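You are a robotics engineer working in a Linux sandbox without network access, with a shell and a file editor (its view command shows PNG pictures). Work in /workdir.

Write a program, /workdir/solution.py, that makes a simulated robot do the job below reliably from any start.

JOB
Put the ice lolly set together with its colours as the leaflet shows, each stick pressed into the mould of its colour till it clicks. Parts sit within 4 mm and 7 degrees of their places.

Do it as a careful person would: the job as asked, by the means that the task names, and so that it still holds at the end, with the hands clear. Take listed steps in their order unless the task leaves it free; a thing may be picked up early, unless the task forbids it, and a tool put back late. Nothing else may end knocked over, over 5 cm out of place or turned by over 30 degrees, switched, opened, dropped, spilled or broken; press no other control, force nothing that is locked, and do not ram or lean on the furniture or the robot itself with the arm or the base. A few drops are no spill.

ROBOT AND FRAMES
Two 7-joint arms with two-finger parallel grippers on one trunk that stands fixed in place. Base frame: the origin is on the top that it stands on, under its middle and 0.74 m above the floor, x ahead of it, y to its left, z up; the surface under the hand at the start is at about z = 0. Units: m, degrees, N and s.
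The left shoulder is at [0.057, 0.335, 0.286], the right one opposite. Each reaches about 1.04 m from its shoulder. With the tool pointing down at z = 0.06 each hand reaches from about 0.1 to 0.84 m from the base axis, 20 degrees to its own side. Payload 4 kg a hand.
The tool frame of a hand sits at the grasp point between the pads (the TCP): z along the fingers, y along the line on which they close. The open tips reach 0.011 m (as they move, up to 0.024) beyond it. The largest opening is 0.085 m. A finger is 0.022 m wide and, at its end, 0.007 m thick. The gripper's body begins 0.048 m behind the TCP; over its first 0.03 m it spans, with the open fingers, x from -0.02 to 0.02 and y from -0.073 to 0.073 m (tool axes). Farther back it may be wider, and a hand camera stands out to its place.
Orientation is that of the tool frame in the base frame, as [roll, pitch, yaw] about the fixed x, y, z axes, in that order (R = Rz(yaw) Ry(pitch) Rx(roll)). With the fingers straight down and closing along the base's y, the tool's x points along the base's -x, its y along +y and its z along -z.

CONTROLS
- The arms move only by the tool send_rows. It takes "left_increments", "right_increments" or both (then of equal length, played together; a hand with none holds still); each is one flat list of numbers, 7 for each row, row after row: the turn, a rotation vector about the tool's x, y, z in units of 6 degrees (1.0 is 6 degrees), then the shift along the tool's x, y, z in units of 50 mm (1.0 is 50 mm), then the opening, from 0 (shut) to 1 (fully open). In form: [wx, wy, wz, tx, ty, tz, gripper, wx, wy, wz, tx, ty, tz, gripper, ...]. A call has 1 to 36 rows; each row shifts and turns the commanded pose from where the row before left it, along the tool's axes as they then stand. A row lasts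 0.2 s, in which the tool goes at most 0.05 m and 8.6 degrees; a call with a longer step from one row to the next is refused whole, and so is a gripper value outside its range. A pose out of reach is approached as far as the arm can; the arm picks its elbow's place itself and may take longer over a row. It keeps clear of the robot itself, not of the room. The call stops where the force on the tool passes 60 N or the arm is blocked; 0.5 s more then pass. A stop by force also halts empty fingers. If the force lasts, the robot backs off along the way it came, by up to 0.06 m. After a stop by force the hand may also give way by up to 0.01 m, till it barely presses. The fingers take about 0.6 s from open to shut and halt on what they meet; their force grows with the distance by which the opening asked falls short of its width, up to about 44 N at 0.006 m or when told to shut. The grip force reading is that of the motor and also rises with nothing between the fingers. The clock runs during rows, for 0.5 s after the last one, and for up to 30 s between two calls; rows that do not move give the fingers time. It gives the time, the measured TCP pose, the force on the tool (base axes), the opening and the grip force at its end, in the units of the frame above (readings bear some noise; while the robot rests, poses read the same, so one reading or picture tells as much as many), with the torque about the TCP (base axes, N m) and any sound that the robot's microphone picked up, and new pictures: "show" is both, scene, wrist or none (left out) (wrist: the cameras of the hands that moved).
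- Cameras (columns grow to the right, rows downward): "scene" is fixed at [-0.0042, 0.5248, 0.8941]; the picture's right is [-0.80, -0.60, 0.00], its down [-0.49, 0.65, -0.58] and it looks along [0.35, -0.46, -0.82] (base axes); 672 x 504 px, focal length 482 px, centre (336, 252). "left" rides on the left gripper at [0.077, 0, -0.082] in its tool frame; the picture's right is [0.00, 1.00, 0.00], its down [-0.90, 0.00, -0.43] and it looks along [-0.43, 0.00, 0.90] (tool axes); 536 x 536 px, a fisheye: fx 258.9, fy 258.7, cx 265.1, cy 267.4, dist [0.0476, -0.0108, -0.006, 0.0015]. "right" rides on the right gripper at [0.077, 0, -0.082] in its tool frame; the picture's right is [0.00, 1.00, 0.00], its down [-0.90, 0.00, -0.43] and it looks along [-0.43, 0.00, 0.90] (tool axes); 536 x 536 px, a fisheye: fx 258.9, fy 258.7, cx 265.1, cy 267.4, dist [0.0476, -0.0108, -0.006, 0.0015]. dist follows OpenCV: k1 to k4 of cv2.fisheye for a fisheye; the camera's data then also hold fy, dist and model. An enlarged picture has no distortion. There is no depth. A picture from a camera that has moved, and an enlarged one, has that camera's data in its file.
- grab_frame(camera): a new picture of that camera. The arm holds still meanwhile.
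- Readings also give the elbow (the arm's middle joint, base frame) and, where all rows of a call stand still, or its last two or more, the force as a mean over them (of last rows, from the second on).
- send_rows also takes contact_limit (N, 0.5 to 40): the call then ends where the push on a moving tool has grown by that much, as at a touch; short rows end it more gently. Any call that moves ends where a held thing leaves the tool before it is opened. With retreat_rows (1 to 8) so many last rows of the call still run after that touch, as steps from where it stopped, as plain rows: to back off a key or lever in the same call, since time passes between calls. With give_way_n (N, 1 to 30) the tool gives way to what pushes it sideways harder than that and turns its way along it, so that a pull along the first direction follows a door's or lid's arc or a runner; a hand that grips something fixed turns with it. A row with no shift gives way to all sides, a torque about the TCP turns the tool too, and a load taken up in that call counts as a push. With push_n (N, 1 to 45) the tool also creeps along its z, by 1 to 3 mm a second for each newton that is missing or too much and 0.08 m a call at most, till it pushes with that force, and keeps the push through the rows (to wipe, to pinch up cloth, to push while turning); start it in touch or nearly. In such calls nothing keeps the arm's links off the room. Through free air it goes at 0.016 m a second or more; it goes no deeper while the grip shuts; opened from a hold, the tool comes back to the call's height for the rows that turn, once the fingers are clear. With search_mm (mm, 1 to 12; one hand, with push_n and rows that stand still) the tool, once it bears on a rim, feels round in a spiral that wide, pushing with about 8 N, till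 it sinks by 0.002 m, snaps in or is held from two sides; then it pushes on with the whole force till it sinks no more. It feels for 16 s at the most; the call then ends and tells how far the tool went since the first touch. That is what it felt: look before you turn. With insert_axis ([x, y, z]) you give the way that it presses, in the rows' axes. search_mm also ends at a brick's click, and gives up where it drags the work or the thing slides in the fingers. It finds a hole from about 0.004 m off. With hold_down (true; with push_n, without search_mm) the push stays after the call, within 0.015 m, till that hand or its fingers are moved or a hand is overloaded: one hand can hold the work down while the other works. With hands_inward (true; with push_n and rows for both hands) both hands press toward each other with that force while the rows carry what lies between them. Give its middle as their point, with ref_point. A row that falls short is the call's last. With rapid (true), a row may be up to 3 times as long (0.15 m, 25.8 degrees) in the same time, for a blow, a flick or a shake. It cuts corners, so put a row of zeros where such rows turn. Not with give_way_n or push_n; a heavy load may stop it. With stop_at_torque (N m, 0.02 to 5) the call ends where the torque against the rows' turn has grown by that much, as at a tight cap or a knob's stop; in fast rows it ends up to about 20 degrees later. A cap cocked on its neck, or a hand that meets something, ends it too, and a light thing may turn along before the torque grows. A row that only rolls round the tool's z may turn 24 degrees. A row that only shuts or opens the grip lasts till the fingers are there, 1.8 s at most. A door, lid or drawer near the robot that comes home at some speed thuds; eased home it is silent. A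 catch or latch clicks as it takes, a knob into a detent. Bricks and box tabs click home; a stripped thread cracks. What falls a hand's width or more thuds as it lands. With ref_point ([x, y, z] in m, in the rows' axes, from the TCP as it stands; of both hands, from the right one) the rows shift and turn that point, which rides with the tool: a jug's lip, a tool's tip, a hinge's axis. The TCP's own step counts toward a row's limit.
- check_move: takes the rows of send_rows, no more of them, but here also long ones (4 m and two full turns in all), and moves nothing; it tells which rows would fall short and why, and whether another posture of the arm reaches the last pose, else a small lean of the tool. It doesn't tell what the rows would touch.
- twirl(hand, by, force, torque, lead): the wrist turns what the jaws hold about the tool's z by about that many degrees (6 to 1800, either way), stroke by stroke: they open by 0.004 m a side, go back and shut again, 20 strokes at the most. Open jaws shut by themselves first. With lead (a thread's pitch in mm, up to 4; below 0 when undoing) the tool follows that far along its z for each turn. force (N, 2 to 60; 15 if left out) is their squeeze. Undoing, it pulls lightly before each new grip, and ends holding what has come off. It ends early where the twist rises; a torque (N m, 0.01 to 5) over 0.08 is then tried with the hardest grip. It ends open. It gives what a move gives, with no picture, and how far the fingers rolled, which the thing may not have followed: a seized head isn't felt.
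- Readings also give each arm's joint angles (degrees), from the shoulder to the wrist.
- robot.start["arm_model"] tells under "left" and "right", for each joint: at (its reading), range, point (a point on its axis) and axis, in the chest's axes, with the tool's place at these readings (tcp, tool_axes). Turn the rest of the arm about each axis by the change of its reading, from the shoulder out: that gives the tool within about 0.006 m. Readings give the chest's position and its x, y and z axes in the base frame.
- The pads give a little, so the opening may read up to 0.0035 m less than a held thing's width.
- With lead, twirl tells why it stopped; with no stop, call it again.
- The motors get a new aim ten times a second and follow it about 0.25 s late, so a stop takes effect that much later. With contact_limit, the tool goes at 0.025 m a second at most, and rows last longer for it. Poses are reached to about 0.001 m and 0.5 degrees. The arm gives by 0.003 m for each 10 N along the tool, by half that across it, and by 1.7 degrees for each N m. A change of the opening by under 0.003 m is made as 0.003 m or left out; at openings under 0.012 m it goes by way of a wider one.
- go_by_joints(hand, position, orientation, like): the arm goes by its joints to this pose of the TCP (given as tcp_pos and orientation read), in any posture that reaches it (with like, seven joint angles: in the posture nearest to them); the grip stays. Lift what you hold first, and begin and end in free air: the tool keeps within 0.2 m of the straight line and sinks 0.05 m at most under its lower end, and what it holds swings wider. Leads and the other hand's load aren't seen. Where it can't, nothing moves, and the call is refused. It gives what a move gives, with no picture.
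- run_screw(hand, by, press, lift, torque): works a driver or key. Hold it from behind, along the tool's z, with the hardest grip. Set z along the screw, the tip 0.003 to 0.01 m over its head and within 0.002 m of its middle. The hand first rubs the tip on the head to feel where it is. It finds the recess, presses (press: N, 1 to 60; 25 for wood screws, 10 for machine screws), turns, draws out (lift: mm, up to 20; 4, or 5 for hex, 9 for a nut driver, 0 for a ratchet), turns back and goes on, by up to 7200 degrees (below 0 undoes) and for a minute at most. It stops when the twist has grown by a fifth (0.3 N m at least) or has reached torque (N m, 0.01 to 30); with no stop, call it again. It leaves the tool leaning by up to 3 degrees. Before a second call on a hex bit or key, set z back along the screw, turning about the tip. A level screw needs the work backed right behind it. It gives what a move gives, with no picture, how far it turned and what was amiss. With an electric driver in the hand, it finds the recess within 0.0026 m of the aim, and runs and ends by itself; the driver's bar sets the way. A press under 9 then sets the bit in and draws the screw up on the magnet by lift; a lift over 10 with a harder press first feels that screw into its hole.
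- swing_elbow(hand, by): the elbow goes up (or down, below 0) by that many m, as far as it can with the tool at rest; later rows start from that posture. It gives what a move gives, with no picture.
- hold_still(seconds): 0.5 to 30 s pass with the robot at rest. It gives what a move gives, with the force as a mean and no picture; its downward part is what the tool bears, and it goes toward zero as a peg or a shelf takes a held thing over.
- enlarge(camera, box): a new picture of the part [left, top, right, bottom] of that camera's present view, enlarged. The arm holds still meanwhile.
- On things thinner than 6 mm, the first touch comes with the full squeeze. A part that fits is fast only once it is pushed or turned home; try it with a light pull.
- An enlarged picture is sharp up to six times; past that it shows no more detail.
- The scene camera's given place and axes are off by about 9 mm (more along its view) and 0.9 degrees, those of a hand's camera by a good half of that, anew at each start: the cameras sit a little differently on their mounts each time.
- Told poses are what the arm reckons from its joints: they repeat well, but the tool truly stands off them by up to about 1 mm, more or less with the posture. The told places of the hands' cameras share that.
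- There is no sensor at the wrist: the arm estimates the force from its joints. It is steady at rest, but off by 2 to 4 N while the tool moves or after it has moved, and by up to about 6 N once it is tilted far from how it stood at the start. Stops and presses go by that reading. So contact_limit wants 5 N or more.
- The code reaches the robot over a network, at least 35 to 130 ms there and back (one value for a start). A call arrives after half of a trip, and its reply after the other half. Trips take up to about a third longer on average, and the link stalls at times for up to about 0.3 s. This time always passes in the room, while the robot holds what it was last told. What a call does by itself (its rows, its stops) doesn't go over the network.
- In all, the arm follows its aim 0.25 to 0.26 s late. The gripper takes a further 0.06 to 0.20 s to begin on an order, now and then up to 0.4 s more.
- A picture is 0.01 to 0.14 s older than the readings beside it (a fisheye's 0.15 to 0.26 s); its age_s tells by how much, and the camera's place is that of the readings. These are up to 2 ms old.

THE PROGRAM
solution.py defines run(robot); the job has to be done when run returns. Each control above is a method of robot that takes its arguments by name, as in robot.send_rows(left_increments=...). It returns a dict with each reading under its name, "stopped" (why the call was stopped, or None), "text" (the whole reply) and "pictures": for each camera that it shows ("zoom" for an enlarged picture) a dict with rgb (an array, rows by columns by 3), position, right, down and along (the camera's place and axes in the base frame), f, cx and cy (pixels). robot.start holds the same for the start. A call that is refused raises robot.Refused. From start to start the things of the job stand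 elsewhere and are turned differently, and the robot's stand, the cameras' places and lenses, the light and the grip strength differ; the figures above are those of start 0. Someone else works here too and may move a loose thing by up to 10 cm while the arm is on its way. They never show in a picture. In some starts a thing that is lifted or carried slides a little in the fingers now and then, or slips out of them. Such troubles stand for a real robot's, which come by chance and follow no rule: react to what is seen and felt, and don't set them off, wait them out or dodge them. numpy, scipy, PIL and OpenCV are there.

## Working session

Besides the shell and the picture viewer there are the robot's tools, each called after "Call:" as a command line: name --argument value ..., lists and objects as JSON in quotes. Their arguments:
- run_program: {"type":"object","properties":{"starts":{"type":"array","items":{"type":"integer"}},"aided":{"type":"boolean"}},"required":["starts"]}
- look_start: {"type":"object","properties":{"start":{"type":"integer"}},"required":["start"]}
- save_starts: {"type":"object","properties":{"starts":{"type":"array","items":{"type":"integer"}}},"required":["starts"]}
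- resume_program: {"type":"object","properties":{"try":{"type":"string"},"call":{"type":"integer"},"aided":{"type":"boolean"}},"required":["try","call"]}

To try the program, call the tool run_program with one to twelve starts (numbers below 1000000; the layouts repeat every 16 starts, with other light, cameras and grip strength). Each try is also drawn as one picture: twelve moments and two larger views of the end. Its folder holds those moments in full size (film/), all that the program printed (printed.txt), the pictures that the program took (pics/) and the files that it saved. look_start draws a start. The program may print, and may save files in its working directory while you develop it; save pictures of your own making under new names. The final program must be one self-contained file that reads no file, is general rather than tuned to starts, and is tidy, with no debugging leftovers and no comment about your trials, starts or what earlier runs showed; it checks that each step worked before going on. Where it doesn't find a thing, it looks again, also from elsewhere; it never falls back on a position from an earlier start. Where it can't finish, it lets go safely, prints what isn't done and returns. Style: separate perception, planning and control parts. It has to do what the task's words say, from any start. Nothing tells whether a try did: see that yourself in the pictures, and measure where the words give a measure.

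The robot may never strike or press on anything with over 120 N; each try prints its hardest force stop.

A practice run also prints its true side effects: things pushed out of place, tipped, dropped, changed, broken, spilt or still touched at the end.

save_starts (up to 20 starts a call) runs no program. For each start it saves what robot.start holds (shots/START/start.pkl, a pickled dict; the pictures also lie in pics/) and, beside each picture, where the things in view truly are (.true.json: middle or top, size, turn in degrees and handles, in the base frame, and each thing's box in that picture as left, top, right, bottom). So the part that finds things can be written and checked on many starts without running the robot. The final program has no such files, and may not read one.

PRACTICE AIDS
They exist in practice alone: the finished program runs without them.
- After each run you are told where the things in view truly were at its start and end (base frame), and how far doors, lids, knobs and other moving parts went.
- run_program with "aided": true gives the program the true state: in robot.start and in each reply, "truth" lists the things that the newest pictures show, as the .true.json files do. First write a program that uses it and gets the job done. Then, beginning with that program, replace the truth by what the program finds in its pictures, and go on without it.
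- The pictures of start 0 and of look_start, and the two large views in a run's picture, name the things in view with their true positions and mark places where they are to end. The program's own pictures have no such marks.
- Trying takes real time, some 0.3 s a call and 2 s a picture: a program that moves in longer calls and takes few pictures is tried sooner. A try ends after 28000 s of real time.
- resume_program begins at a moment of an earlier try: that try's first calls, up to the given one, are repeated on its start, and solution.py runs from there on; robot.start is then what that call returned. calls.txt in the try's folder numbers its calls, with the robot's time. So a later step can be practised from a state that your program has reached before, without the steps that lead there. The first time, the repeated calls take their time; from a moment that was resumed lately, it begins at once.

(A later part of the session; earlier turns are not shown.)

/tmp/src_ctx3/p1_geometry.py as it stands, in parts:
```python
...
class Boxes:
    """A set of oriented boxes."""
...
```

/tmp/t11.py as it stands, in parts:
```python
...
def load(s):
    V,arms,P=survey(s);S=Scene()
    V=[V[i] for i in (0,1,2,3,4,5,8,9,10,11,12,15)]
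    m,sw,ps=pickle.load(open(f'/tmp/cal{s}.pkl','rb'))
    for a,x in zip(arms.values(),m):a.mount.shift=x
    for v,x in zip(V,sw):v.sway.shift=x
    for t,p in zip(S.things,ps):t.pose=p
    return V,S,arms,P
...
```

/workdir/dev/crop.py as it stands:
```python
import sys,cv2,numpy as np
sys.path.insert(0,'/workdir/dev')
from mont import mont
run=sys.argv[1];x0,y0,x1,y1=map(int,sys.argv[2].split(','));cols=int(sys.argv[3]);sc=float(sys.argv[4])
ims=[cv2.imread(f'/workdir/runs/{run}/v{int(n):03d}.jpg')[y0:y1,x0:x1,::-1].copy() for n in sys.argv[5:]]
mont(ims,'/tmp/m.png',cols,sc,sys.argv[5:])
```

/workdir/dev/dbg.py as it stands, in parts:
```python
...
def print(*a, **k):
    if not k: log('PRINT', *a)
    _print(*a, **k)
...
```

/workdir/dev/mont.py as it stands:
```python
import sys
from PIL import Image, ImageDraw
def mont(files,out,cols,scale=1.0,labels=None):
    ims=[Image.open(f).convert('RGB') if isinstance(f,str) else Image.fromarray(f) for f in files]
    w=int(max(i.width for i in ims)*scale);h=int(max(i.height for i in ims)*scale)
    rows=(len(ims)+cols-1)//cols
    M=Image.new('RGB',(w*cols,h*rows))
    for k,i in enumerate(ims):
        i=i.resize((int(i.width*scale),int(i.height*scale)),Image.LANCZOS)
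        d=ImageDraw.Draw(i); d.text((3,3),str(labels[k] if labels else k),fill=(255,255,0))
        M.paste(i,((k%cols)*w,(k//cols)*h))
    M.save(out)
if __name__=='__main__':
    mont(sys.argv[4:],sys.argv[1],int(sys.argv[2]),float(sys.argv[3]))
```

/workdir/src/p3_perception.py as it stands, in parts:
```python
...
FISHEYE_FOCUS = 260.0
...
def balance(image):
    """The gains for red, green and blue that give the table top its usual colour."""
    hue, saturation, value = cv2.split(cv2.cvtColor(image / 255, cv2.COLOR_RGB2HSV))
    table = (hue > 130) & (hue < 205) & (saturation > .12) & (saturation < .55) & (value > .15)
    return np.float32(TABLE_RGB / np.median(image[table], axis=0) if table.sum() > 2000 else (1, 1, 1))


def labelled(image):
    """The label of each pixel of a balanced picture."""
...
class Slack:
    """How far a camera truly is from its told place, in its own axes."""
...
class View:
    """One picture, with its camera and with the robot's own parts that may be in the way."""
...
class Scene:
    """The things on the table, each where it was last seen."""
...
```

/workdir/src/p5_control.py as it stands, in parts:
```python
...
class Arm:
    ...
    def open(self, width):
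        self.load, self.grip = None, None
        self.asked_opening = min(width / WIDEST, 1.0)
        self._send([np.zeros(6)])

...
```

Call:
run_program --starts '[0,2,3,9]'

```text
start 0: the program ran to its end; ended at 414 s after 182 calls; force stops 0; side effects: none; picture: runs/012_start0/film.png
truly, at the start (base frame, m): lolly stand base middle [0.321, 0.125, 0.008], turned -105.0 degrees; stand end middle [0.471, 0.056, 0.028], turned -3.0 degrees; stand end middle [0.471, 0.185, 0.028], turned 16.0 degrees; mould rack middle [0.32, -0.218, 0.014], turned -92.0 degrees; red lolly mould middle [0.274, 0.368, 0.04], turned -70.0 degrees; orange lolly mould middle [0.383, 0.509, 0.04], turned 22.0 degrees; yellow lolly mould middle [0.289, 0.492, 0.04], turned -119.0 degrees; green lolly mould middle [0.537, 0.265, 0.04], turned -167.0 degrees; blue lolly mould middle [0.467, 0.476, 0.04], turned -29.0 degrees; purple lolly mould middle [0.402, 0.385, 0.04], turned -117.0 degrees; red lolly stick middle [0.585, 0.101, 0.018], turned -147.0 degrees; orange lolly stick middle [0.205, -0.151, 0.018], turned -54.0 degrees; yellow lolly stick middle [0.443, -0.35, 0.018], turned -126.0 degrees; green lolly stick middle [0.504, -0.05, 0.018], turned -124.0 degrees; blue lolly stick middle [0.594, -0.303, 0.018], turned -159.0 degrees; purple lolly stick middle [0.591, -0.151, 0.018], turned 67.0 degrees
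truly, at the end (base frame, m): lolly stand base middle [0.32, 0.126, 0.008], turned -105.0 degrees; stand end middle [0.291, 0.018, 0.033], turned 76.0 degrees; stand end middle [0.348, 0.235, 0.038], turned 75.0 degrees; mould rack middle [0.32, -0.218, 0.014], turned -92.0 degrees; red lolly mould middle [0.274, 0.368, 0.04], turned -70.0 degrees; orange lolly mould middle [0.383, 0.509, 0.04], turned 22.0 degrees; yellow lolly mould middle [0.289, 0.492, 0.04], turned -119.0 degrees; green lolly mould middle [0.537, 0.265, 0.04], turned -167.0 degrees; blue lolly mould middle [0.467, 0.476, 0.04], turned -29.0 degrees; purple lolly mould middle [0.402, 0.385, 0.04], turned -117.0 degrees; red lolly stick middle [0.585, 0.101, 0.018], turned -147.0 degrees; orange lolly stick middle [0.205, -0.151, 0.018], turned -54.0 degrees; yellow lolly stick middle [0.443, -0.35, 0.018], turned -126.0 degrees; green lolly stick middle [0.504, -0.05, 0.018], turned -124.0 degrees; blue lolly stick middle [0.594, -0.303, 0.018], turned -159.0 degrees; purple lolly stick middle [0.591, -0.151, 0.018], turned 67.0 degrees
Trying again: the first end did not go home.
Trying again: the second end does not sit in its place.
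Giving up: there is no way to bring the second end to its place.
Not done: rack, red mould, orange mould, yellow mould, green mould, blue mould, purple mould, red stick, orange stick, yellow stick, green stick, blue stick, purple stick, second end.

start 2: the program ran to its end; ended at 518 s after 355 calls; force stops 0; side effects: ly end1 is still touched; picture: runs/012_start2/film.png
truly, at the start (base frame, m): lolly stand base middle [0.311, 0.02, 0.008], turned -90.0 degrees; stand end middle [0.339, 0.327, 0.028], turned 132.0 degrees; stand end middle [0.537, 0.043, 0.028], turned 52.0 degrees; mould rack middle [0.254, -0.257, 0.014], turned 18.0 degrees; red lolly mould middle [0.156, 0.092, 0.04], turned 117.0 degrees; orange lolly mould middle [0.424, 0.367, 0.04], turned -5.0 degrees; yellow lolly mould middle [0.462, 0.091, 0.04], turned 99.0 degrees; green lolly mould middle [0.556, 0.15, 0.04], turned 142.0 degrees; blue lolly mould middle [0.59, -0.068, 0.04], turned -89.0 degrees; purple lolly mould middle [0.453, 0.313, 0.04], turned 81.0 degrees; red lolly stick middle [0.571, -0.278, 0.018], turned 130.0 degrees; orange lolly stick middle [0.593, -0.385, 0.018], turned -41.0 degrees; yellow lolly stick middle [0.58, -0.163, 0.018], turned -166.0 degrees; green lolly stick middle [0.437, -0.06, 0.018], turned -139.0 degrees; blue lolly stick middle [0.394, -0.407, 0.018], turned 124.0 degrees; purple lolly stick middle [0.441, -0.255, 0.052], turned -90.0 degrees
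truly, at the end (base frame, m): lolly stand base middle [0.315, 0.019, 0.008], turned -91.0 degrees; stand end middle [0.196, 0.565, 0.371], turned -30.0 degrees; stand end middle [0.537, 0.043, 0.028], turned 52.0 degrees; mould rack middle [0.254, -0.257, 0.014], turned 18.0 degrees; red lolly mould middle [0.156, 0.092, 0.04], turned 117.0 degrees; orange lolly mould middle [0.424, 0.367, 0.04], turned -5.0 degrees; yellow lolly mould middle [0.462, 0.091, 0.04], turned 99.0 degrees; green lolly mould middle [0.556, 0.15, 0.04], turned 142.0 degrees; blue lolly mould middle [0.59, -0.068, 0.04], turned -89.0 degrees; purple lolly mould middle [0.453, 0.313, 0.04], turned 81.0 degrees; red lolly stick middle [0.571, -0.278, 0.018], turned 130.0 degrees; orange lolly stick middle [0.593, -0.385, 0.018], turned -41.0 degrees; yellow lolly stick middle [0.58, -0.163, 0.018], turned -166.0 degrees; green lolly stick middle [0.437, -0.06, 0.018], turned -139.0 degrees; blue lolly stick middle [0.394, -0.407, 0.018], turned 124.0 degrees; purple lolly stick middle [0.441, -0.255, 0.052], turned -90.0 degrees
Trying again: the second end did not go home.
Trying again: the second end did not go home.
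Trying again: the second end did not go home.
Trying again: the second end did not go home.
Trying again: the second end did not go home.
Trying again: the second end did not go home.
Trying again: the second end did not go home.
Trying again: the right arm does not get where it should.
Trying again: the second end slipped out of the right hand.
Trying again: the second end did not go home.
Trying again: the second end did not go home.
Trying again: the second end did not go home.
Trying again: the second end did not go home.
Giving up: the second end keeps going wrong.
Not done: rack, red mould, orange mould, yellow mould, green mould, blue mould, purple mould, red stick, orange stick, yellow stick, green stick, blue stick, purple stick, first end, second end.

start 3: the program ran to its end; ended at 626 s after 212 calls; force stops 0; side effects: none; picture: runs/012_start3/film.png
truly, at the start (base frame, m): lolly stand base middle [0.319, 0.091, 0.008], turned -85.0 degrees; stand end middle [0.468, 0.206, 0.028], turned 122.0 degrees; stand end middle [0.47, 0.092, 0.028], turned 148.0 degrees; mould rack middle [0.266, -0.225, 0.014], turned 72.0 degrees; red lolly mould middle [0.249, 0.349, 0.04], turned -112.0 degrees; orange lolly mould middle [0.461, 0.354, 0.04], turned 180.0 degrees; yellow lolly mould middle [0.473, -0.006, 0.04], turned -30.0 degrees; green lolly mould middle [0.528, 0.394, 0.04], turned 22.0 degrees; blue lolly mould middle [0.367, 0.305, 0.04], turned -3.0 degrees; purple lolly mould middle [0.399, 0.42, 0.04], turned 45.0 degrees; red lolly stick middle [0.418, -0.374, 0.018], turned -166.0 degrees; orange lolly stick middle [0.57, -0.085, 0.018], turned 174.0 degrees; yellow lolly stick middle [0.701, -0.214, 0.018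], turned -90.0 degrees; green lolly stick middle [0.571, -0.227, 0.018], turned -20.0 degrees; blue lolly stick middle [0.531, -0.34, 0.018], turned 78.0 degrees; purple lolly stick middle [0.573, 0.151, 0.018], turned -151.0 degrees
truly, at the end (base frame, m): lolly stand base middle [0.319, 0.091, 0.008], turned -84.0 degrees; stand end middle [0.306, 0.202, 0.038], turned 96.0 degrees; stand end middle [0.47, 0.092, 0.028], turned 148.0 degrees; mould rack middle [0.266, -0.225, 0.014], turned 72.0 degrees; red lolly mould middle [0.249, 0.349, 0.04], turned -112.0 degrees; orange lolly mould middle [0.461, 0.354, 0.04], turned 180.0 degrees; yellow lolly mould middle [0.473, -0.006, 0.04], turned -30.0 degrees; green lolly mould middle [0.528, 0.394, 0.04], turned 22.0 degrees; blue lolly mould middle [0.367, 0.305, 0.04], turned -3.0 degrees; purple lolly mould middle [0.399, 0.42, 0.04], turned 45.0 degrees; red lolly stick middle [0.418, -0.374, 0.018], turned -166.0 degrees; orange lolly stick middle [0.57, -0.085, 0.018], turned 174.0 degrees; yellow lolly stick middle [0.701, -0.214, 0.018], turned -90.0 degrees; green lolly stick middle [0.571, -0.227, 0.018], turned -20.0 degrees; blue lolly stick middle [0.531, -0.34, 0.018], turned 78.0 degrees; purple lolly stick middle [0.573, 0.151, 0.018], turned -151.0 degrees
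Trying again: the first end does not sit in its place.
Trying again: the first end is nowhere to be seen.
Trying again: there is no clear way for the left arm.
Trying again: the first end does not lie as it seemed.
Giving up: there is no way to bring the first end to its place.
Not done: rack, red mould, orange mould, yellow mould, green mould, blue mould, purple mould, red stick, orange stick, yellow stick, green stick, blue stick, purple stick, first end, second end.

start 9: the program ran to its end; ended at 193 s after 92 calls; force stops 0; side effects: none; picture: runs/012_start9/film.png
truly, at the start (base frame, m): lolly stand base middle [0.274, 0.106, 0.008], turned -95.0 degrees; stand end middle [0.414, 0.082, 0.028], turned 10.0 degrees; stand end middle [0.477, 0.026, 0.028], turned 148.0 degrees; mould rack middle [0.27, -0.168, 0.014], turned -92.0 degrees; red lolly mould middle [0.424, 0.222, 0.04], turned 91.0 degrees; orange lolly mould middle [0.325, 0.452, 0.04], turned -114.0 degrees; yellow lolly mould middle [0.347, 0.281, 0.04], turned 150.0 degrees; green lolly mould middle [0.304, 0.348, 0.04], turned -30.0 degrees; blue lolly mould middle [0.236, 0.342, 0.04], turned -42.0 degrees; purple lolly mould middle [0.45, 0.551, 0.04], turned -162.0 degrees; red lolly stick middle [0.516, -0.112, 0.018], turned -139.0 degrees; orange lolly stick middle [0.509, -0.3, 0.018], turned 112.0 degrees; yellow lolly stick middle [0.516, 0.228, 0.018], turned 75.0 degrees; green lolly stick middle [0.543, -0.213, 0.018], turned 179.0 degrees; blue lolly stick middle [0.12, -0.08, 0.018], turned 94.0 degrees; purple lolly stick middle [0.392, -0.313, 0.018], turned -81.0 degrees
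truly, at the end (base frame, m): lolly stand base middle [0.269, 0.102, 0.008], turned -95.0 degrees; stand end middle [0.279, 0.214, 0.033], turned 85.0 degrees; stand end middle [0.414, 0.062, 0.008], turned 149.0 degrees; mould rack middle [0.27, -0.168, 0.014], turned -92.0 degrees; red lolly mould middle [0.424, 0.222, 0.04], turned 91.0 degrees; orange lolly mould middle [0.325, 0.452, 0.04], turned -114.0 degrees; yellow lolly mould middle [0.347, 0.281, 0.04], turned 150.0 degrees; green lolly mould middle [0.304, 0.348, 0.04], turned -30.0 degrees; blue lolly mould middle [0.236, 0.342, 0.04], turned -42.0 degrees; purple lolly mould middle [0.45, 0.551, 0.04], turned -162.0 degrees; red lolly stick middle [0.516, -0.112, 0.018], turned -139.0 degrees; orange lolly stick middle [0.509, -0.3, 0.018], turned 112.0 degrees; yellow lolly stick middle [0.516, 0.228, 0.018], turned 75.0 degrees; green lolly stick middle [0.543, -0.213, 0.018], turned 179.0 degrees; blue lolly stick middle [0.12, -0.08, 0.018], turned 94.0 degrees; purple lolly stick middle [0.392, -0.313, 0.018], turned -81.0 degrees
Trying again: the second end slipped out of the right hand.
Giving up: there is no way to bring the second end to its place.
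Not done: rack, red mould, orange mould, yellow mould, green mould, blue mould, purple mould, red stick, orange stick, yellow stick, green stick, blue stick, purple stick, second end.
```

```bash
cd /workdir; awk '/PLAN/{f=1} f' runs/012_start0/log.txt | head -64 | cut -c1-140; tail -1 runs/012_start0/log.txt
```

```text
   67 PLAN #26 first end ('1.1', 'right p0 lean0 pen0', None, 'right p0 lean0 pen0') 0.2s
  105    refit first end v14 q0.82 n283 (470.8 184.6 -0.2|0.0 0.0 16.0) shift [ 0.2 -0.9 -0.2 -0.   0.  -0.1] 
  108    refit first end v16 q0.88 n596 (470.8 184.3 -0.7|0.0 0.0 16.0) shift [-0.  -0.3 -0.7  0.   0.  -0. ] 
  113    #40 send r {'contact_limit': 6.0} [470.2 184.6  45. ] F [-1.2  0.5  0.1] w38.4 
  116 PLAN #42 first end ('0.6', None, None, 'right p0 lean0 pen0') 0.1s
  119    held first end v18 q0.87 n308 (349.8 234.1 123.0|0.1 -0.7 75.2) shift [-0.1 -1.1  1.5 -0.5  0.2 -0.3] 
  119    refit base v18 q0.88 n318 (320.7 125.3 -0.5|0.0 0.0 -105.1) shift [ 0.  -1.1 -0.4  0.   0.  -0. ] 
  124    held first end v20 q0.73 n361 (341.7 235.5 33.5|9.7 -0.2 74.5) shift [ 1.2 -0.4 -3.9 -0.4  9.6  0.4] 
  124    refit base v20 q0.82 n307 (321.6 125.2 -1.2|0.0 0.1 -104.9) shift [ 0.9 -0.1 -1.2  0.1 -0.1  0.2] 
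  127   insert (350.2 233.2 20.8|0.0 0.1 74.9) goal (350.4 233.4 5.0|0.0 0.0 75.1)
  132    #60 send r {'contact_limit': 10} [345.4 221.4  60.7] F [-0.1  1.1 -0.6] w16.0 
  133    #61 send r {'contact_limit': 10} [341.5 219.8  62.4] F [1.1 2.4 0.6] w16.0 
  136    #62 send r {'contact_limit': 10} [341.7 231.8  62.2] F [-0.3  0.1  5.3] w16.0 
  137    #63 send r {'contact_limit': 10} [341.  231.8  62.1] F [-0.6 -0.4  2.8] w16.0 row 4 : 
  137   inserted False [-6.2 -2.1 11.6]
  140 PRINT Trying again: the first end did not go home.
  140 PLAN #64 first end ('0.6', None, None, 'right p0 lean0 pen0') 0.1s
  141    held first end v22 q0.84 n301 (350.4 232.6 123.1|0.7 -0.2 75.2) shift [-0.6 -1.2  2.  -0.1  0.5 -0.1] 
  141    refit base v22 q0.89 n320 (320.3 124.3 -0.6|-0.0 0.1 -105.0) shift [-1.3 -1.  -0.6  0.1  0.  -0.1] 
  145    held first end v24 q0.74 n324 (340.8 234.6 33.7|10.2 -0.1 74.2) shift [ 0.8 -0.9 -4.  -0.4 10.6  0.4] 
  145    refit base v24 q0.77 n313 (321.5 124.1 -1.2|0.0 0.1 -104.9) shift [ 1.2 -0.2 -1.2  0.1 -0.   0.2] 
  149   insert (350.0 232.2 21.6|-0.2 0.0 75.4) goal (350.3 232.4 5.0|0.0 0.0 75.1)
  154    #82 send r {'contact_limit': 10} [344.9 221.4  61.4] F [-2.2  1.  -0.5] w16.0 
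  155    #83 send r {'contact_limit': 10} [341.1 219.2  62.3] F [0.1 1.2 0.6] w16.0 
  158    #84 send r {'contact_limit': 10} [342.3 229.8  62.2] F [-0.2 -0.9  8.4] w16.0 
  159    #85 send r {'contact_limit': 10} [343.1 231.2  61.1] F [-1.8 -3.9 16.8] w16.0 
  161    #86 send r {'contact_limit': 10} [347.7 232.6  54.1] F [ 0.9 -0.3 17.5] w16.0 
  162    #87 send r {'contact_limit': 6.0} [347.5 231.9  53.7] F [-0.3 -1.3  3. ] w16.0 row 3 : 
  162   inserted True [-1.8  0.3  3.1]
  164    seated first end v26 q0.87 n284 (346.2 232.5 6.3|-2.2 -0.7 -104.8) shift [-2.9  0.2  1.3 -0.1  2.3  0. ] 
  164 PLAN #91 second end ('0.8', 'right p0 lean0 pen0', None, 'right p0 lean0 pen0') 0.1s
  169    refit second end v28 q0.85 n283 (469.6 55.8 -0.3|0.0 0.0 -3.1) shift [-0.5 -0.9 -0.3  0.   0.   0. ] 
  172    refit second end v30 q0.83 n595 (469.8 55.8 -0.5|0.0 -0.0 -3.2) shift [ 0.2 -0.1 -0.5  0.  -0.  -0.2] 
  175    #102 send r {'contact_limit': 6.0} [470.1  56.2  45.7] F [-1.1 -0.7  1.7] w37.5 
  178 PLAN #104 second end ('0.6', None, None, 'right p0 lean0 pen0') 0.1s
  182    held second end v32 q0.82 n317 (292.5 15.3 122.8|0.0 0.4 75.1) shift [-0.  -0.   2.4  0.3  0.   0.1] 
  182    refit base v32 q0.87 n292 (320.7 123.5 -0.4|-0.0 0.0 -105.0) shift [-0.9 -0.6 -0.4  0.   0.  -0.1] 
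  187    held second end v34 q0.84 n303 (291.3 15.1 27.3|0.3 -0.2 75.2) shift [-0.4 -0.4  2.2  0.3  0.3 -0. ] 
  187    refit base v34 q0.85 n277 (322.1 123.2 -0.4|0.0 -0.1 -104.8) shift [ 1.4 -0.3 -0.4 -0.1 -0.   0.2] 
  190   insert (293.4 14.6 21.2|0.0 0.1 75.2) goal (293.5 14.9 5.0|0.0 0.0 75.2)
  195    #122 send r {'contact_limit': 10} [294.6  28.1  61.5] F [0.1 0.7 0. ] w16.0 
  196    #123 send r {'contact_limit': 10} [292.4  30.7  61.8] F [ 0.  -0.2 -1. ] w16.0 
  199    #124 send r {'contact_limit': 10} [288.1  20.3  59.6] F [-0.2 -0.9 -0.7] w16.0 
  200    #125 send r {'contact_limit': 10} [287.8  20.   55.9] F [-0.4 -0.4  0.1] w16.0 
  201    #126 send r {'contact_limit': 10} [291.4  18.4  51.5] F [-1.  -2.7 -0.4] w16.0 
  202    #127 send r {'contact_limit': 6.0} [291.6  18.1  50.6] F [-1.5 -0.6  1.7] w16.0 row 3 : 
  202   inserted True [-1.5  3.  -0.4]
  205    seated second end v36 q0.77 n287 (287.5 17.1 6.7|-2.2 -1.1 -103.5) shift [-4.7  2.5  1.7 -0.5  2.4  1.3] 
  205 PRINT Trying again: the second end does not sit in its place.
  205 LOCATE second end
  205  look_at [300. -20.   0.]
  209    best second end v38 q0.39 n33 (263.7 -451.2 0.0|-0.0 -0.0 172.6) shift [ -0.3 -31.2   0.    0.    0.   -3.7] 1.4s
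  209  look_at [ 263.7 -451.2   30. ]
  218    best second end v40 q0.65 n99 (329.8 190.4 70.1|170.2 73.1 -113.8) shift [ -1.3  -2.4  -2.5 -15.4   7.1   1.7] 5.8s
  218  look_at [336.6 218.4  61.5]
  241    best second end v42 q0.46 n59 (110.4 317.8 16.0|-0.0 0.0 175.8) shift [-13.6   1.8  -0.    0.   -0.   -0.5] 7.1s
  241  look_at [110.4 317.8  46. ]
  263    best second end v44 q0.47 n125 (1.2 319.5 101.0|90.0 0.0 172.9) shift [ 5.   1.2  0.   0.  -0.   1.6] 8.3s
  263  look_at [ 40. -80.   0.]
  287    best second end v46 q0.54 n99 (73.3 -286.3 51.0|90.0 -0.0 -98.8) shift [-0.3 -9.7  0.  -0.  -0.  -5.8] 9.5s
  287  look_at [  43.7 -281.7   51. ]
  309    best second end v48 q0.45 n116 (0.1 320.0 100.9|90.0 0.0 169.6) shift [ 5.5  1.5 -0.1 -0.  -0.  -1.7] 10.4s
  309  look_at [ 540. -180.    0.]
  332    best second end v50 q0.46 n283 (295.4 -420.8 -0.1|-0.0 -0.0 96.4) shift [-0.6 -0.8 -0.1  0.  -0.   0.7] 12.1s
  414 END real 380 cpu 155
```

```bash
cd /workdir; python dev/crop.py 012_start0 0,0,1072,1072 3 0.5 16 18 20 26 34 36; grep calibrated runs/012_start0/log.txt | tail -1
```

```text
   67   calibrated [array([-1.2, -4.7, -4.1, -0. , -0.2,  0.5]), array([ 1.7, -1.4,  1.5,  0.1,  0.1,  0.5])]
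```

View /tmp/m.png

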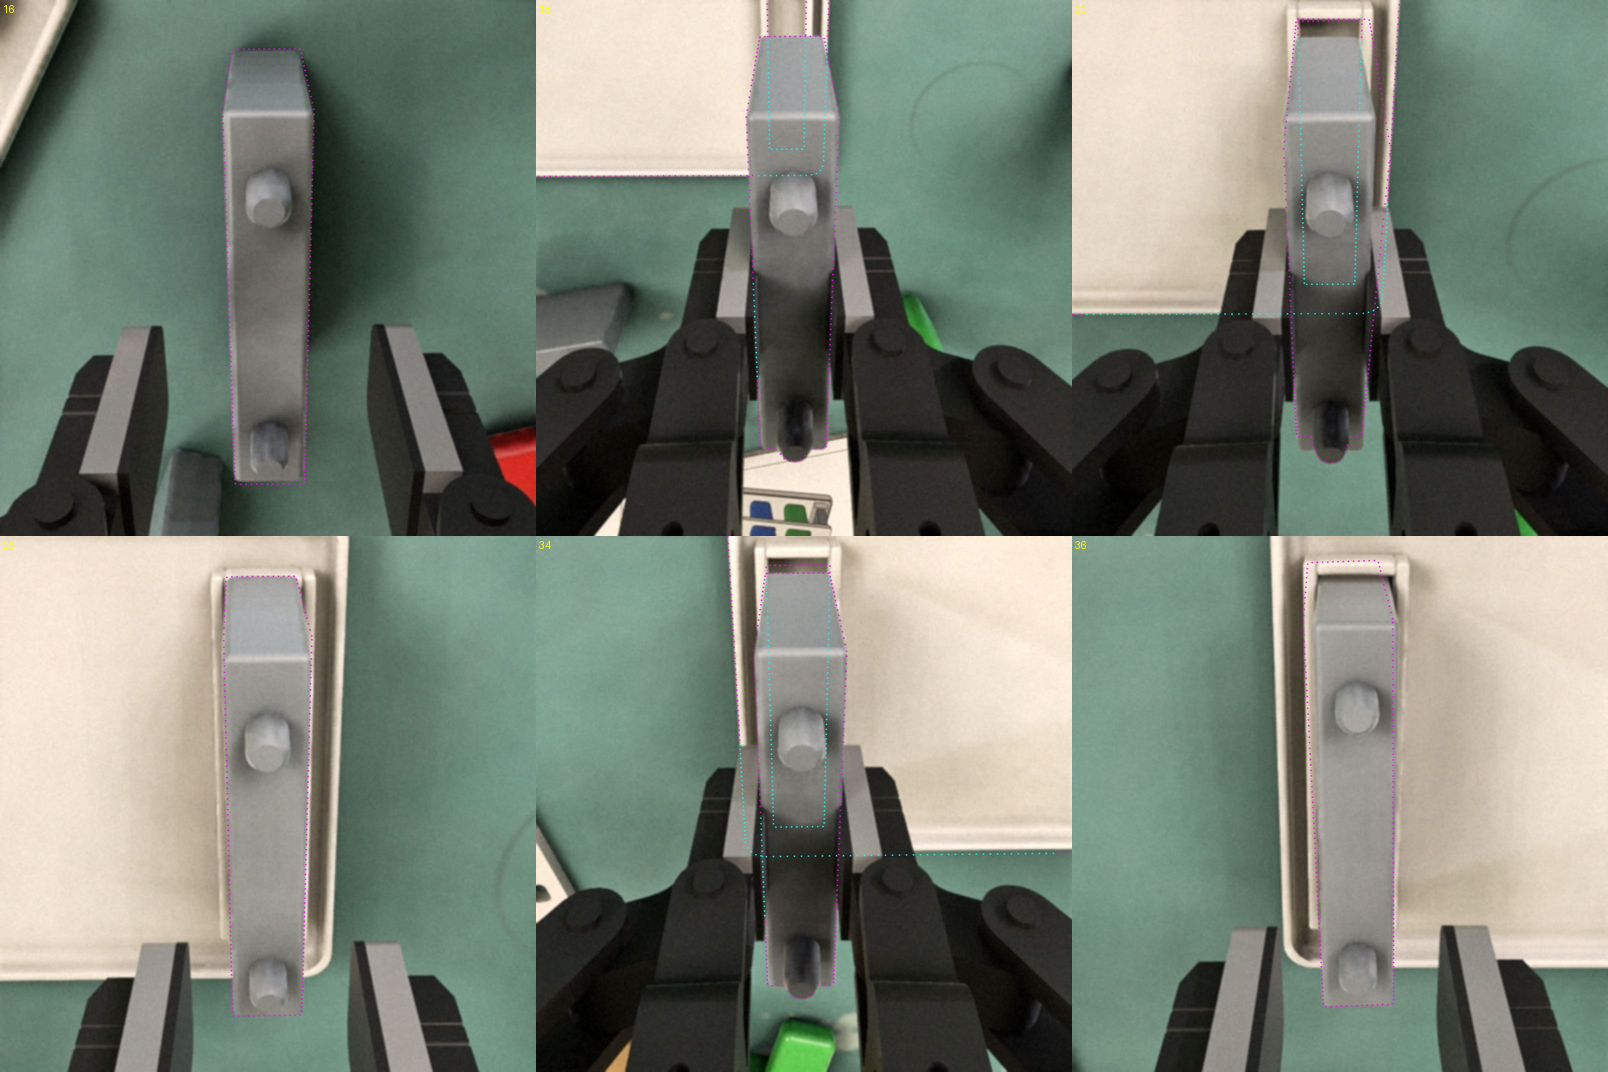

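```bash
cd /workdir; for s in 2 3 9; do echo == $s; grep calibrated runs/012_start$s/log.txt | tail -1; awk '/PLAN/{f=1} f' runs/012_start$s/log.txt | head -$([ $s = 9 ] && echo 44 || echo 18) | cut -c1-130 | sed "s/{'contact_limit': //"; done
```

```text
== 2
   66   calibrated [array([-0.3, -1.8,  2.2,  0.1,  0.2, -0.2]), array([ 0.1,  2.5, -8.9,  0.8, -0.4, -0.3])]
   66 PLAN #23 second end ('1.8', 'right p0 lean15 pen0', None, 'right p0 lean15 pen0') 0.1s
  106    refit second end v14 q0.83 n295 (339.7 326.2 -0.4|-0.0 -0.0 132.4) shift [ 3.  -0.8 -0.4  0.  -0.  -0.4] 
  110    refit second end v16 q0.83 n621 (339.8 326.2 -1.1|-0.1 0.0 132.4) shift [ 0.1  0.1 -1.1  0.  -0.1  0. ] 
  114    #39 send r 6.0} [337.3 323.6  44.7] F [-1.5  0.5  2.1] w38.3 
  118 PLAN #41 second end ('1.2', None, None, 'right p0 lean15 pen0') 0.1s
  121    held second end v18 q0.85 n290 (307.7 131.8 123.7|-0.9 -0.9 91.1) shift [-1.1  1.3  0.7  0.8  0.8 -0.2] 
  121    refit base v18 q0.93 n276 (311.4 19.7 -0.6|0.1 -0.0 -89.6) shift [ 2.8 -1.  -0.3  0.  -0.  -0.1] 
  126    held second end v20 q0.83 n313 (311.5 130.5 29.0|-1.7 -0.5 90.8) shift [-0.5  0.9 -0.4  0.6  1.7 -0.2] 
  126    refit base v20 q0.93 n300 (311.0 19.7 -0.9|-0.1 0.1 -89.6) shift [-0.5  0.  -0.9  0.1  0.1 -0. ] 
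  128   insert (310.2 131.8 21.0|0.0 0.2 90.5) goal (310.2 131.7 5.0|0.0 0.0 90.4)
  134    #57 send r 10} [308.5 144.2  62.6] F [-1.7  0.1  1.2] w16.0 
  135    #58 send r 10} [311.  146.5  61.3] F [-2.4  0.7  1.6] w16.0 
  137    #59 send r 10} [312.3 134.9  61.9] F [-1.7  0.7  3.7] w16.0 
  139    #60 send r 10} [312.2 134.8  61.4] F [-1.1  1.4  1.5] w16.0 row 3 : 
  139   inserted False [ 2.5  3.1 10.2]
  141 PRINT Trying again: the second end did not go home.
  141 PLAN #61 second end ('1.1', None, None, 'right p0 lean15 pen0') 0.1s
  143    held second end v22 q0.83 n288 (310.2 130.4 123.9|-1.9 -0.3 90.7) shift [-1.7  1.5  0.7  0.3  1.9  0.1] 
== 3
   63   calibrated [array([ 2.2,  4.9,  0. ,  0.1,  0.3, -0.3]), array([ 0.5, -1.8, -7.1,  0.5,  0.1,  0.2])]
   63 PLAN #23 first end ('1.2', 'right p0 lean0 pen0', None, 'right p0 lean0 pen0') 0.2s
  101    refit first end v14 q0.78 n288 (468.7 205.7 -0.4|-0.0 0.0 122.2) shift [ 0.9 -0.7 -0.4 -0.  -0.  -0.1] 
  105    refit first end v16 q0.80 n608 (468.0 205.2 -1.3|-0.0 0.0 122.2) shift [-0.7 -0.5 -1.3  0.  -0.  -0. ] 
  108    #37 send r 6.0} [468.1 205.2  44.6] F [ 1.1 -1.1 -0.4] w38.4 
  112 PLAN #39 first end ('0.5', None, None, 'right p0 lean0 pen0') 0.1s
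  114    held first end v18 q0.79 n356 (306.0 204.4 124.0|-0.1 -0.2 95.8) shift [-1.5 -0.2  1.6  0.3  0.  -0.4] 
  114    refit base v18 q0.90 n314 (318.4 91.1 -0.5|0.1 -0.1 -84.7) shift [ 0.2 -1.7 -0.6 -0.  -0.  -0. ] 
  119    held first end v20 q0.68 n370 (311.2 202.6 29.2|2.8 0.8 96.0) shift [ 5.7  0.2  0.2 -0.7 -2.9 -0.6] 
  119    refit base v20 q0.84 n314 (318.2 90.3 -1.1|-0.0 0.1 -84.9) shift [-0.2 -0.8 -1.1  0.1  0.  -0.1] 
  122   insert (307.2 202.1 21.3|-0.0 0.1 95.4) goal (308.2 201.9 5.0|0.0 0.0 95.1)
  128    #57 send r 10} [306.8 189.8  61.3] F [ 1.  -0.7  0.1] w16.0 
  129    #58 send r 10} [305.1 185.9  62. ] F [ 1.4 -0.1 -1.1] w16.0 
  131    #59 send r 10} [301.3 198.6  62.5] F [ 1.1 -1.5  2.8] w16.0 
  133    #60 send r 10} [303.5 199.2  59.4] F [ 1.3 -2.  10.5] w16.0 
  134    #61 send r 10} [306.9 200.7  53.5] F [3.9 2.3 9.9] w16.0 
  135    #62 send r 6.0} [306.4 200.5  53.6] F [0.6 0.2 0.6] w16.0 row 3 : 
  135   inserted True [-1.8 -1.1  2.7]
  138    seated first end v22 q0.76 n290 (311.9 201.3 8.4|0.4 -0.3 -84.3) shift [ 3.5 -0.5  3.4 -0.3 -0.4  0.6] 
== 9
   64   calibrated [array([ 2.1, -0.1,  5.4,  0. , -0.3,  0. ]), array([ 1.8, -1.2,  2.1,  0.1,  0.1, -0.6])]
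  107 PLAN #28 first end ('0.8', 'right p0 lean0 pen0', None, 'right p0 lean0 pen0') 0.1s
  116    refit first end v16 q0.81 n293 (413.5 82.0 -0.5|-0.0 -0.0 10.3) shift [-1.1  0.1 -0.5 -0.  -0.  -0.1] 
  119    refit first end v18 q0.86 n616 (413.2 82.9 -1.3|-0.0 0.0 10.2) shift [-0.3  1.  -1.3 -0.  -0.  -0. ] 
  124    #40 send r 6.0} [413.4  83.5  44.8] F [0.4 1.6 1.6] w38.4 
  127 PLAN #42 first end ('0.5', None, None, 'right p0 lean0 pen0') 0.1s
  131    held first end v20 q0.79 n363 (282.2 219.2 123.1|0.6 -0.7 84.3) shift [-0.4 -0.2  1.3  0.7 -0.5  0.7] 
  131    refit base v20 q0.87 n323 (272.3 106.8 -0.6|0.1 -0.0 -95.2) shift [-1.3  0.3 -0.8  0.  -0.  -0.2] 
  136    held first end v22 q0.68 n377 (286.3 218.5 28.0|1.8 -0.2 84.0) shift [ 6.1  0.1 -4.5  0.2 -1.7  0.5] 
  136    refit base v22 q0.83 n304 (272.6 106.1 -0.8|0.0 0.0 -95.4) shift [ 0.3 -0.7 -0.8  0.  -0.  -0.1] 
  140   insert (283.1 217.5 20.1|-0.2 -0.3 84.5) goal (283.0 217.6 5.0|0.0 0.0 84.6)
  146    #60 send r 10} [279.  205.   61.2] F [0.  1.  0.7] w16.0 
  147    #61 send r 10} [275.7 203.2  61.8] F [ 2.   0.5 -0.9] w16.0 
  149    #62 send r 10} [276.8 215.8  61.4] F [ 2.5 -1.1  3.6] w16.0 
  150    #63 send r 10} [277.9 216.7  60.4] F [ 2.3 -0.9  9.1] w16.0 
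  152    #64 send r 10} [275.9 214.7  49.7] F [-1.9 -0.5  6.1] w16.0 
  153    #65 send r 6.0} [275.7 214.4  49.6] F [-1.9  0.4  2.2] w16.0 row 3 : 
  153   inserted True [-6.2 -3.6 -1.3]
  156    seated first end v24 q0.61 n206 (280.9 215.0 6.8|-0.8 -4.5 -92.6) shift [-1.6 -0.3  1.7 -4.4  1.1  2.7] 
  156 PLAN #69 second end ('0.9', 'right p0 lean0 pen0', None, 'right p0 lean0 pen0') 0.2s
  163    refit second end v26 q0.78 n293 (477.4 27.2 -0.6|-0.0 -0.0 147.5) shift [ 0.2  1.  -0.6  0.  -0.  -0.4] 
  167    refit second end v28 q0.82 n610 (476.9 26.6 -2.4|-1.2 -0.1 147.5) shift [-0.7 -1.2 -1.8  1.1 -0.6 -0. ] 
  171    #82 send r 6.0} [476.   25.2  43.2] F [ 0.7 -0.6  2.2] w38.0 
  175 PLAN #84 second end ('0.7', None, None, 'right p0 lean0 pen0') 0.1s
  178    #85 go_b r {} [323.6  17.8 161.8] F [-0.8  1.4  0.4] w0.0 stopped : the held thing left the tool
  178 PRINT Trying again: the second end slipped out of the right hand.
  178 LOCATE second end
  178  look_at [340.   0.   0.]
  184    best second end v30 q0.69 n206 (414.6 89.5 3.7|49.4 89.2 -43.2) shift [ 0.  -0.5 -3.9 -0.5 -0.5  2.5] 1.4s
  184 PLAN #90 second end None 0.1s
  184 PLAN #90 second end None 0.8s
  184 PRINT Giving up: there is no way to bring the second end to its place.
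  192 PRINT Not done: rack, red mould, orange mould, yellow mould, green mould, blue mould, purple mould, red stick, orange stick,
  192 END real 184 cpu 59
```

```bash
cd /workdir; cat >> dev/lib.py <<'E'

def load_views(run):
    out=[None];f=open(f'/workdir/runs/{run}/views.pkl','rb');mounts={}
    while True:
        try:d=pickle.load(f)
        except EOFError:break
        v=View.__new__(View);v.told,v.focus,v.centre,v.distortion=d['told'],d['focus'],d['centre'],d['distortion']
        v.mount=mounts.setdefault(d['hand'],Slack(.006,.6));v.mount.shift=d['mount'];v.sway=Slack(.001,.15);v.blockers=Boxes(*d['blockers'])
        v.image=cv2.imdecode(d['image'],1).astype(np.float32);v.gains=d.get('gains',None)
        if v.gains is None:v.gains=balance(v.image)
        v.labels=labelled(v.image*v.gains);v.grain=math.sqrt(max(v.focus[0]/FISHEYE_FOCUS,1.0));v.d=d;v.no=len(out);v.hand=d['hand'];v.tool=d['tool'];out.append(v)
    return out
def scene_at(v):
    sc=Scene()
    for t in sc.things:t.pose,t.seated=v.d['things'][t.name];t.lost=t.pose is None
    sc.named={t.name:t for t in sc.things}
    return sc
def ps(p): return '(%.1f %.1f %.1f|%.1f %.1f %.1f)' % (*(p[:3, 3] * 1e3), *Rotation.from_matrix(p[:3, :3]).as_euler('xyz', degrees=True))
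U=np.array([1e3,1e3,1e3,57.3,57.3,57.3])
np.set_printoptions(precision=1,suppress=True,linewidth=200)
E
cat > /tmp/u1.py <<'E'
exec(open('/workdir/dev/lib.py').read())
V=load_views('012_start0')
ims=[]
for n,(x0,y0,x1,y1) in ((20,(180,0,340,160)),(34,(180,0,340,160)),(36,(190,0,360,170)),(26,(190,20,350,180)),(16,(190,30,350,250)),(36,(190,380,360,536))):
    ims.append(cv2.resize(V[n].image[y0:y1,x0:x1].astype(np.uint8),None,fx=3,fy=3,interpolation=cv2.INTER_CUBIC));print(V[n].focus)
mont(ims,'/tmp/m.png',3)
E
python /tmp/u1.py
```

```text
[541.7 541.7]
[545.8 545.8]
[847.2 847.2]
[853.2 853.2]
[703.6 703.6]
[847.2 847.2]
```

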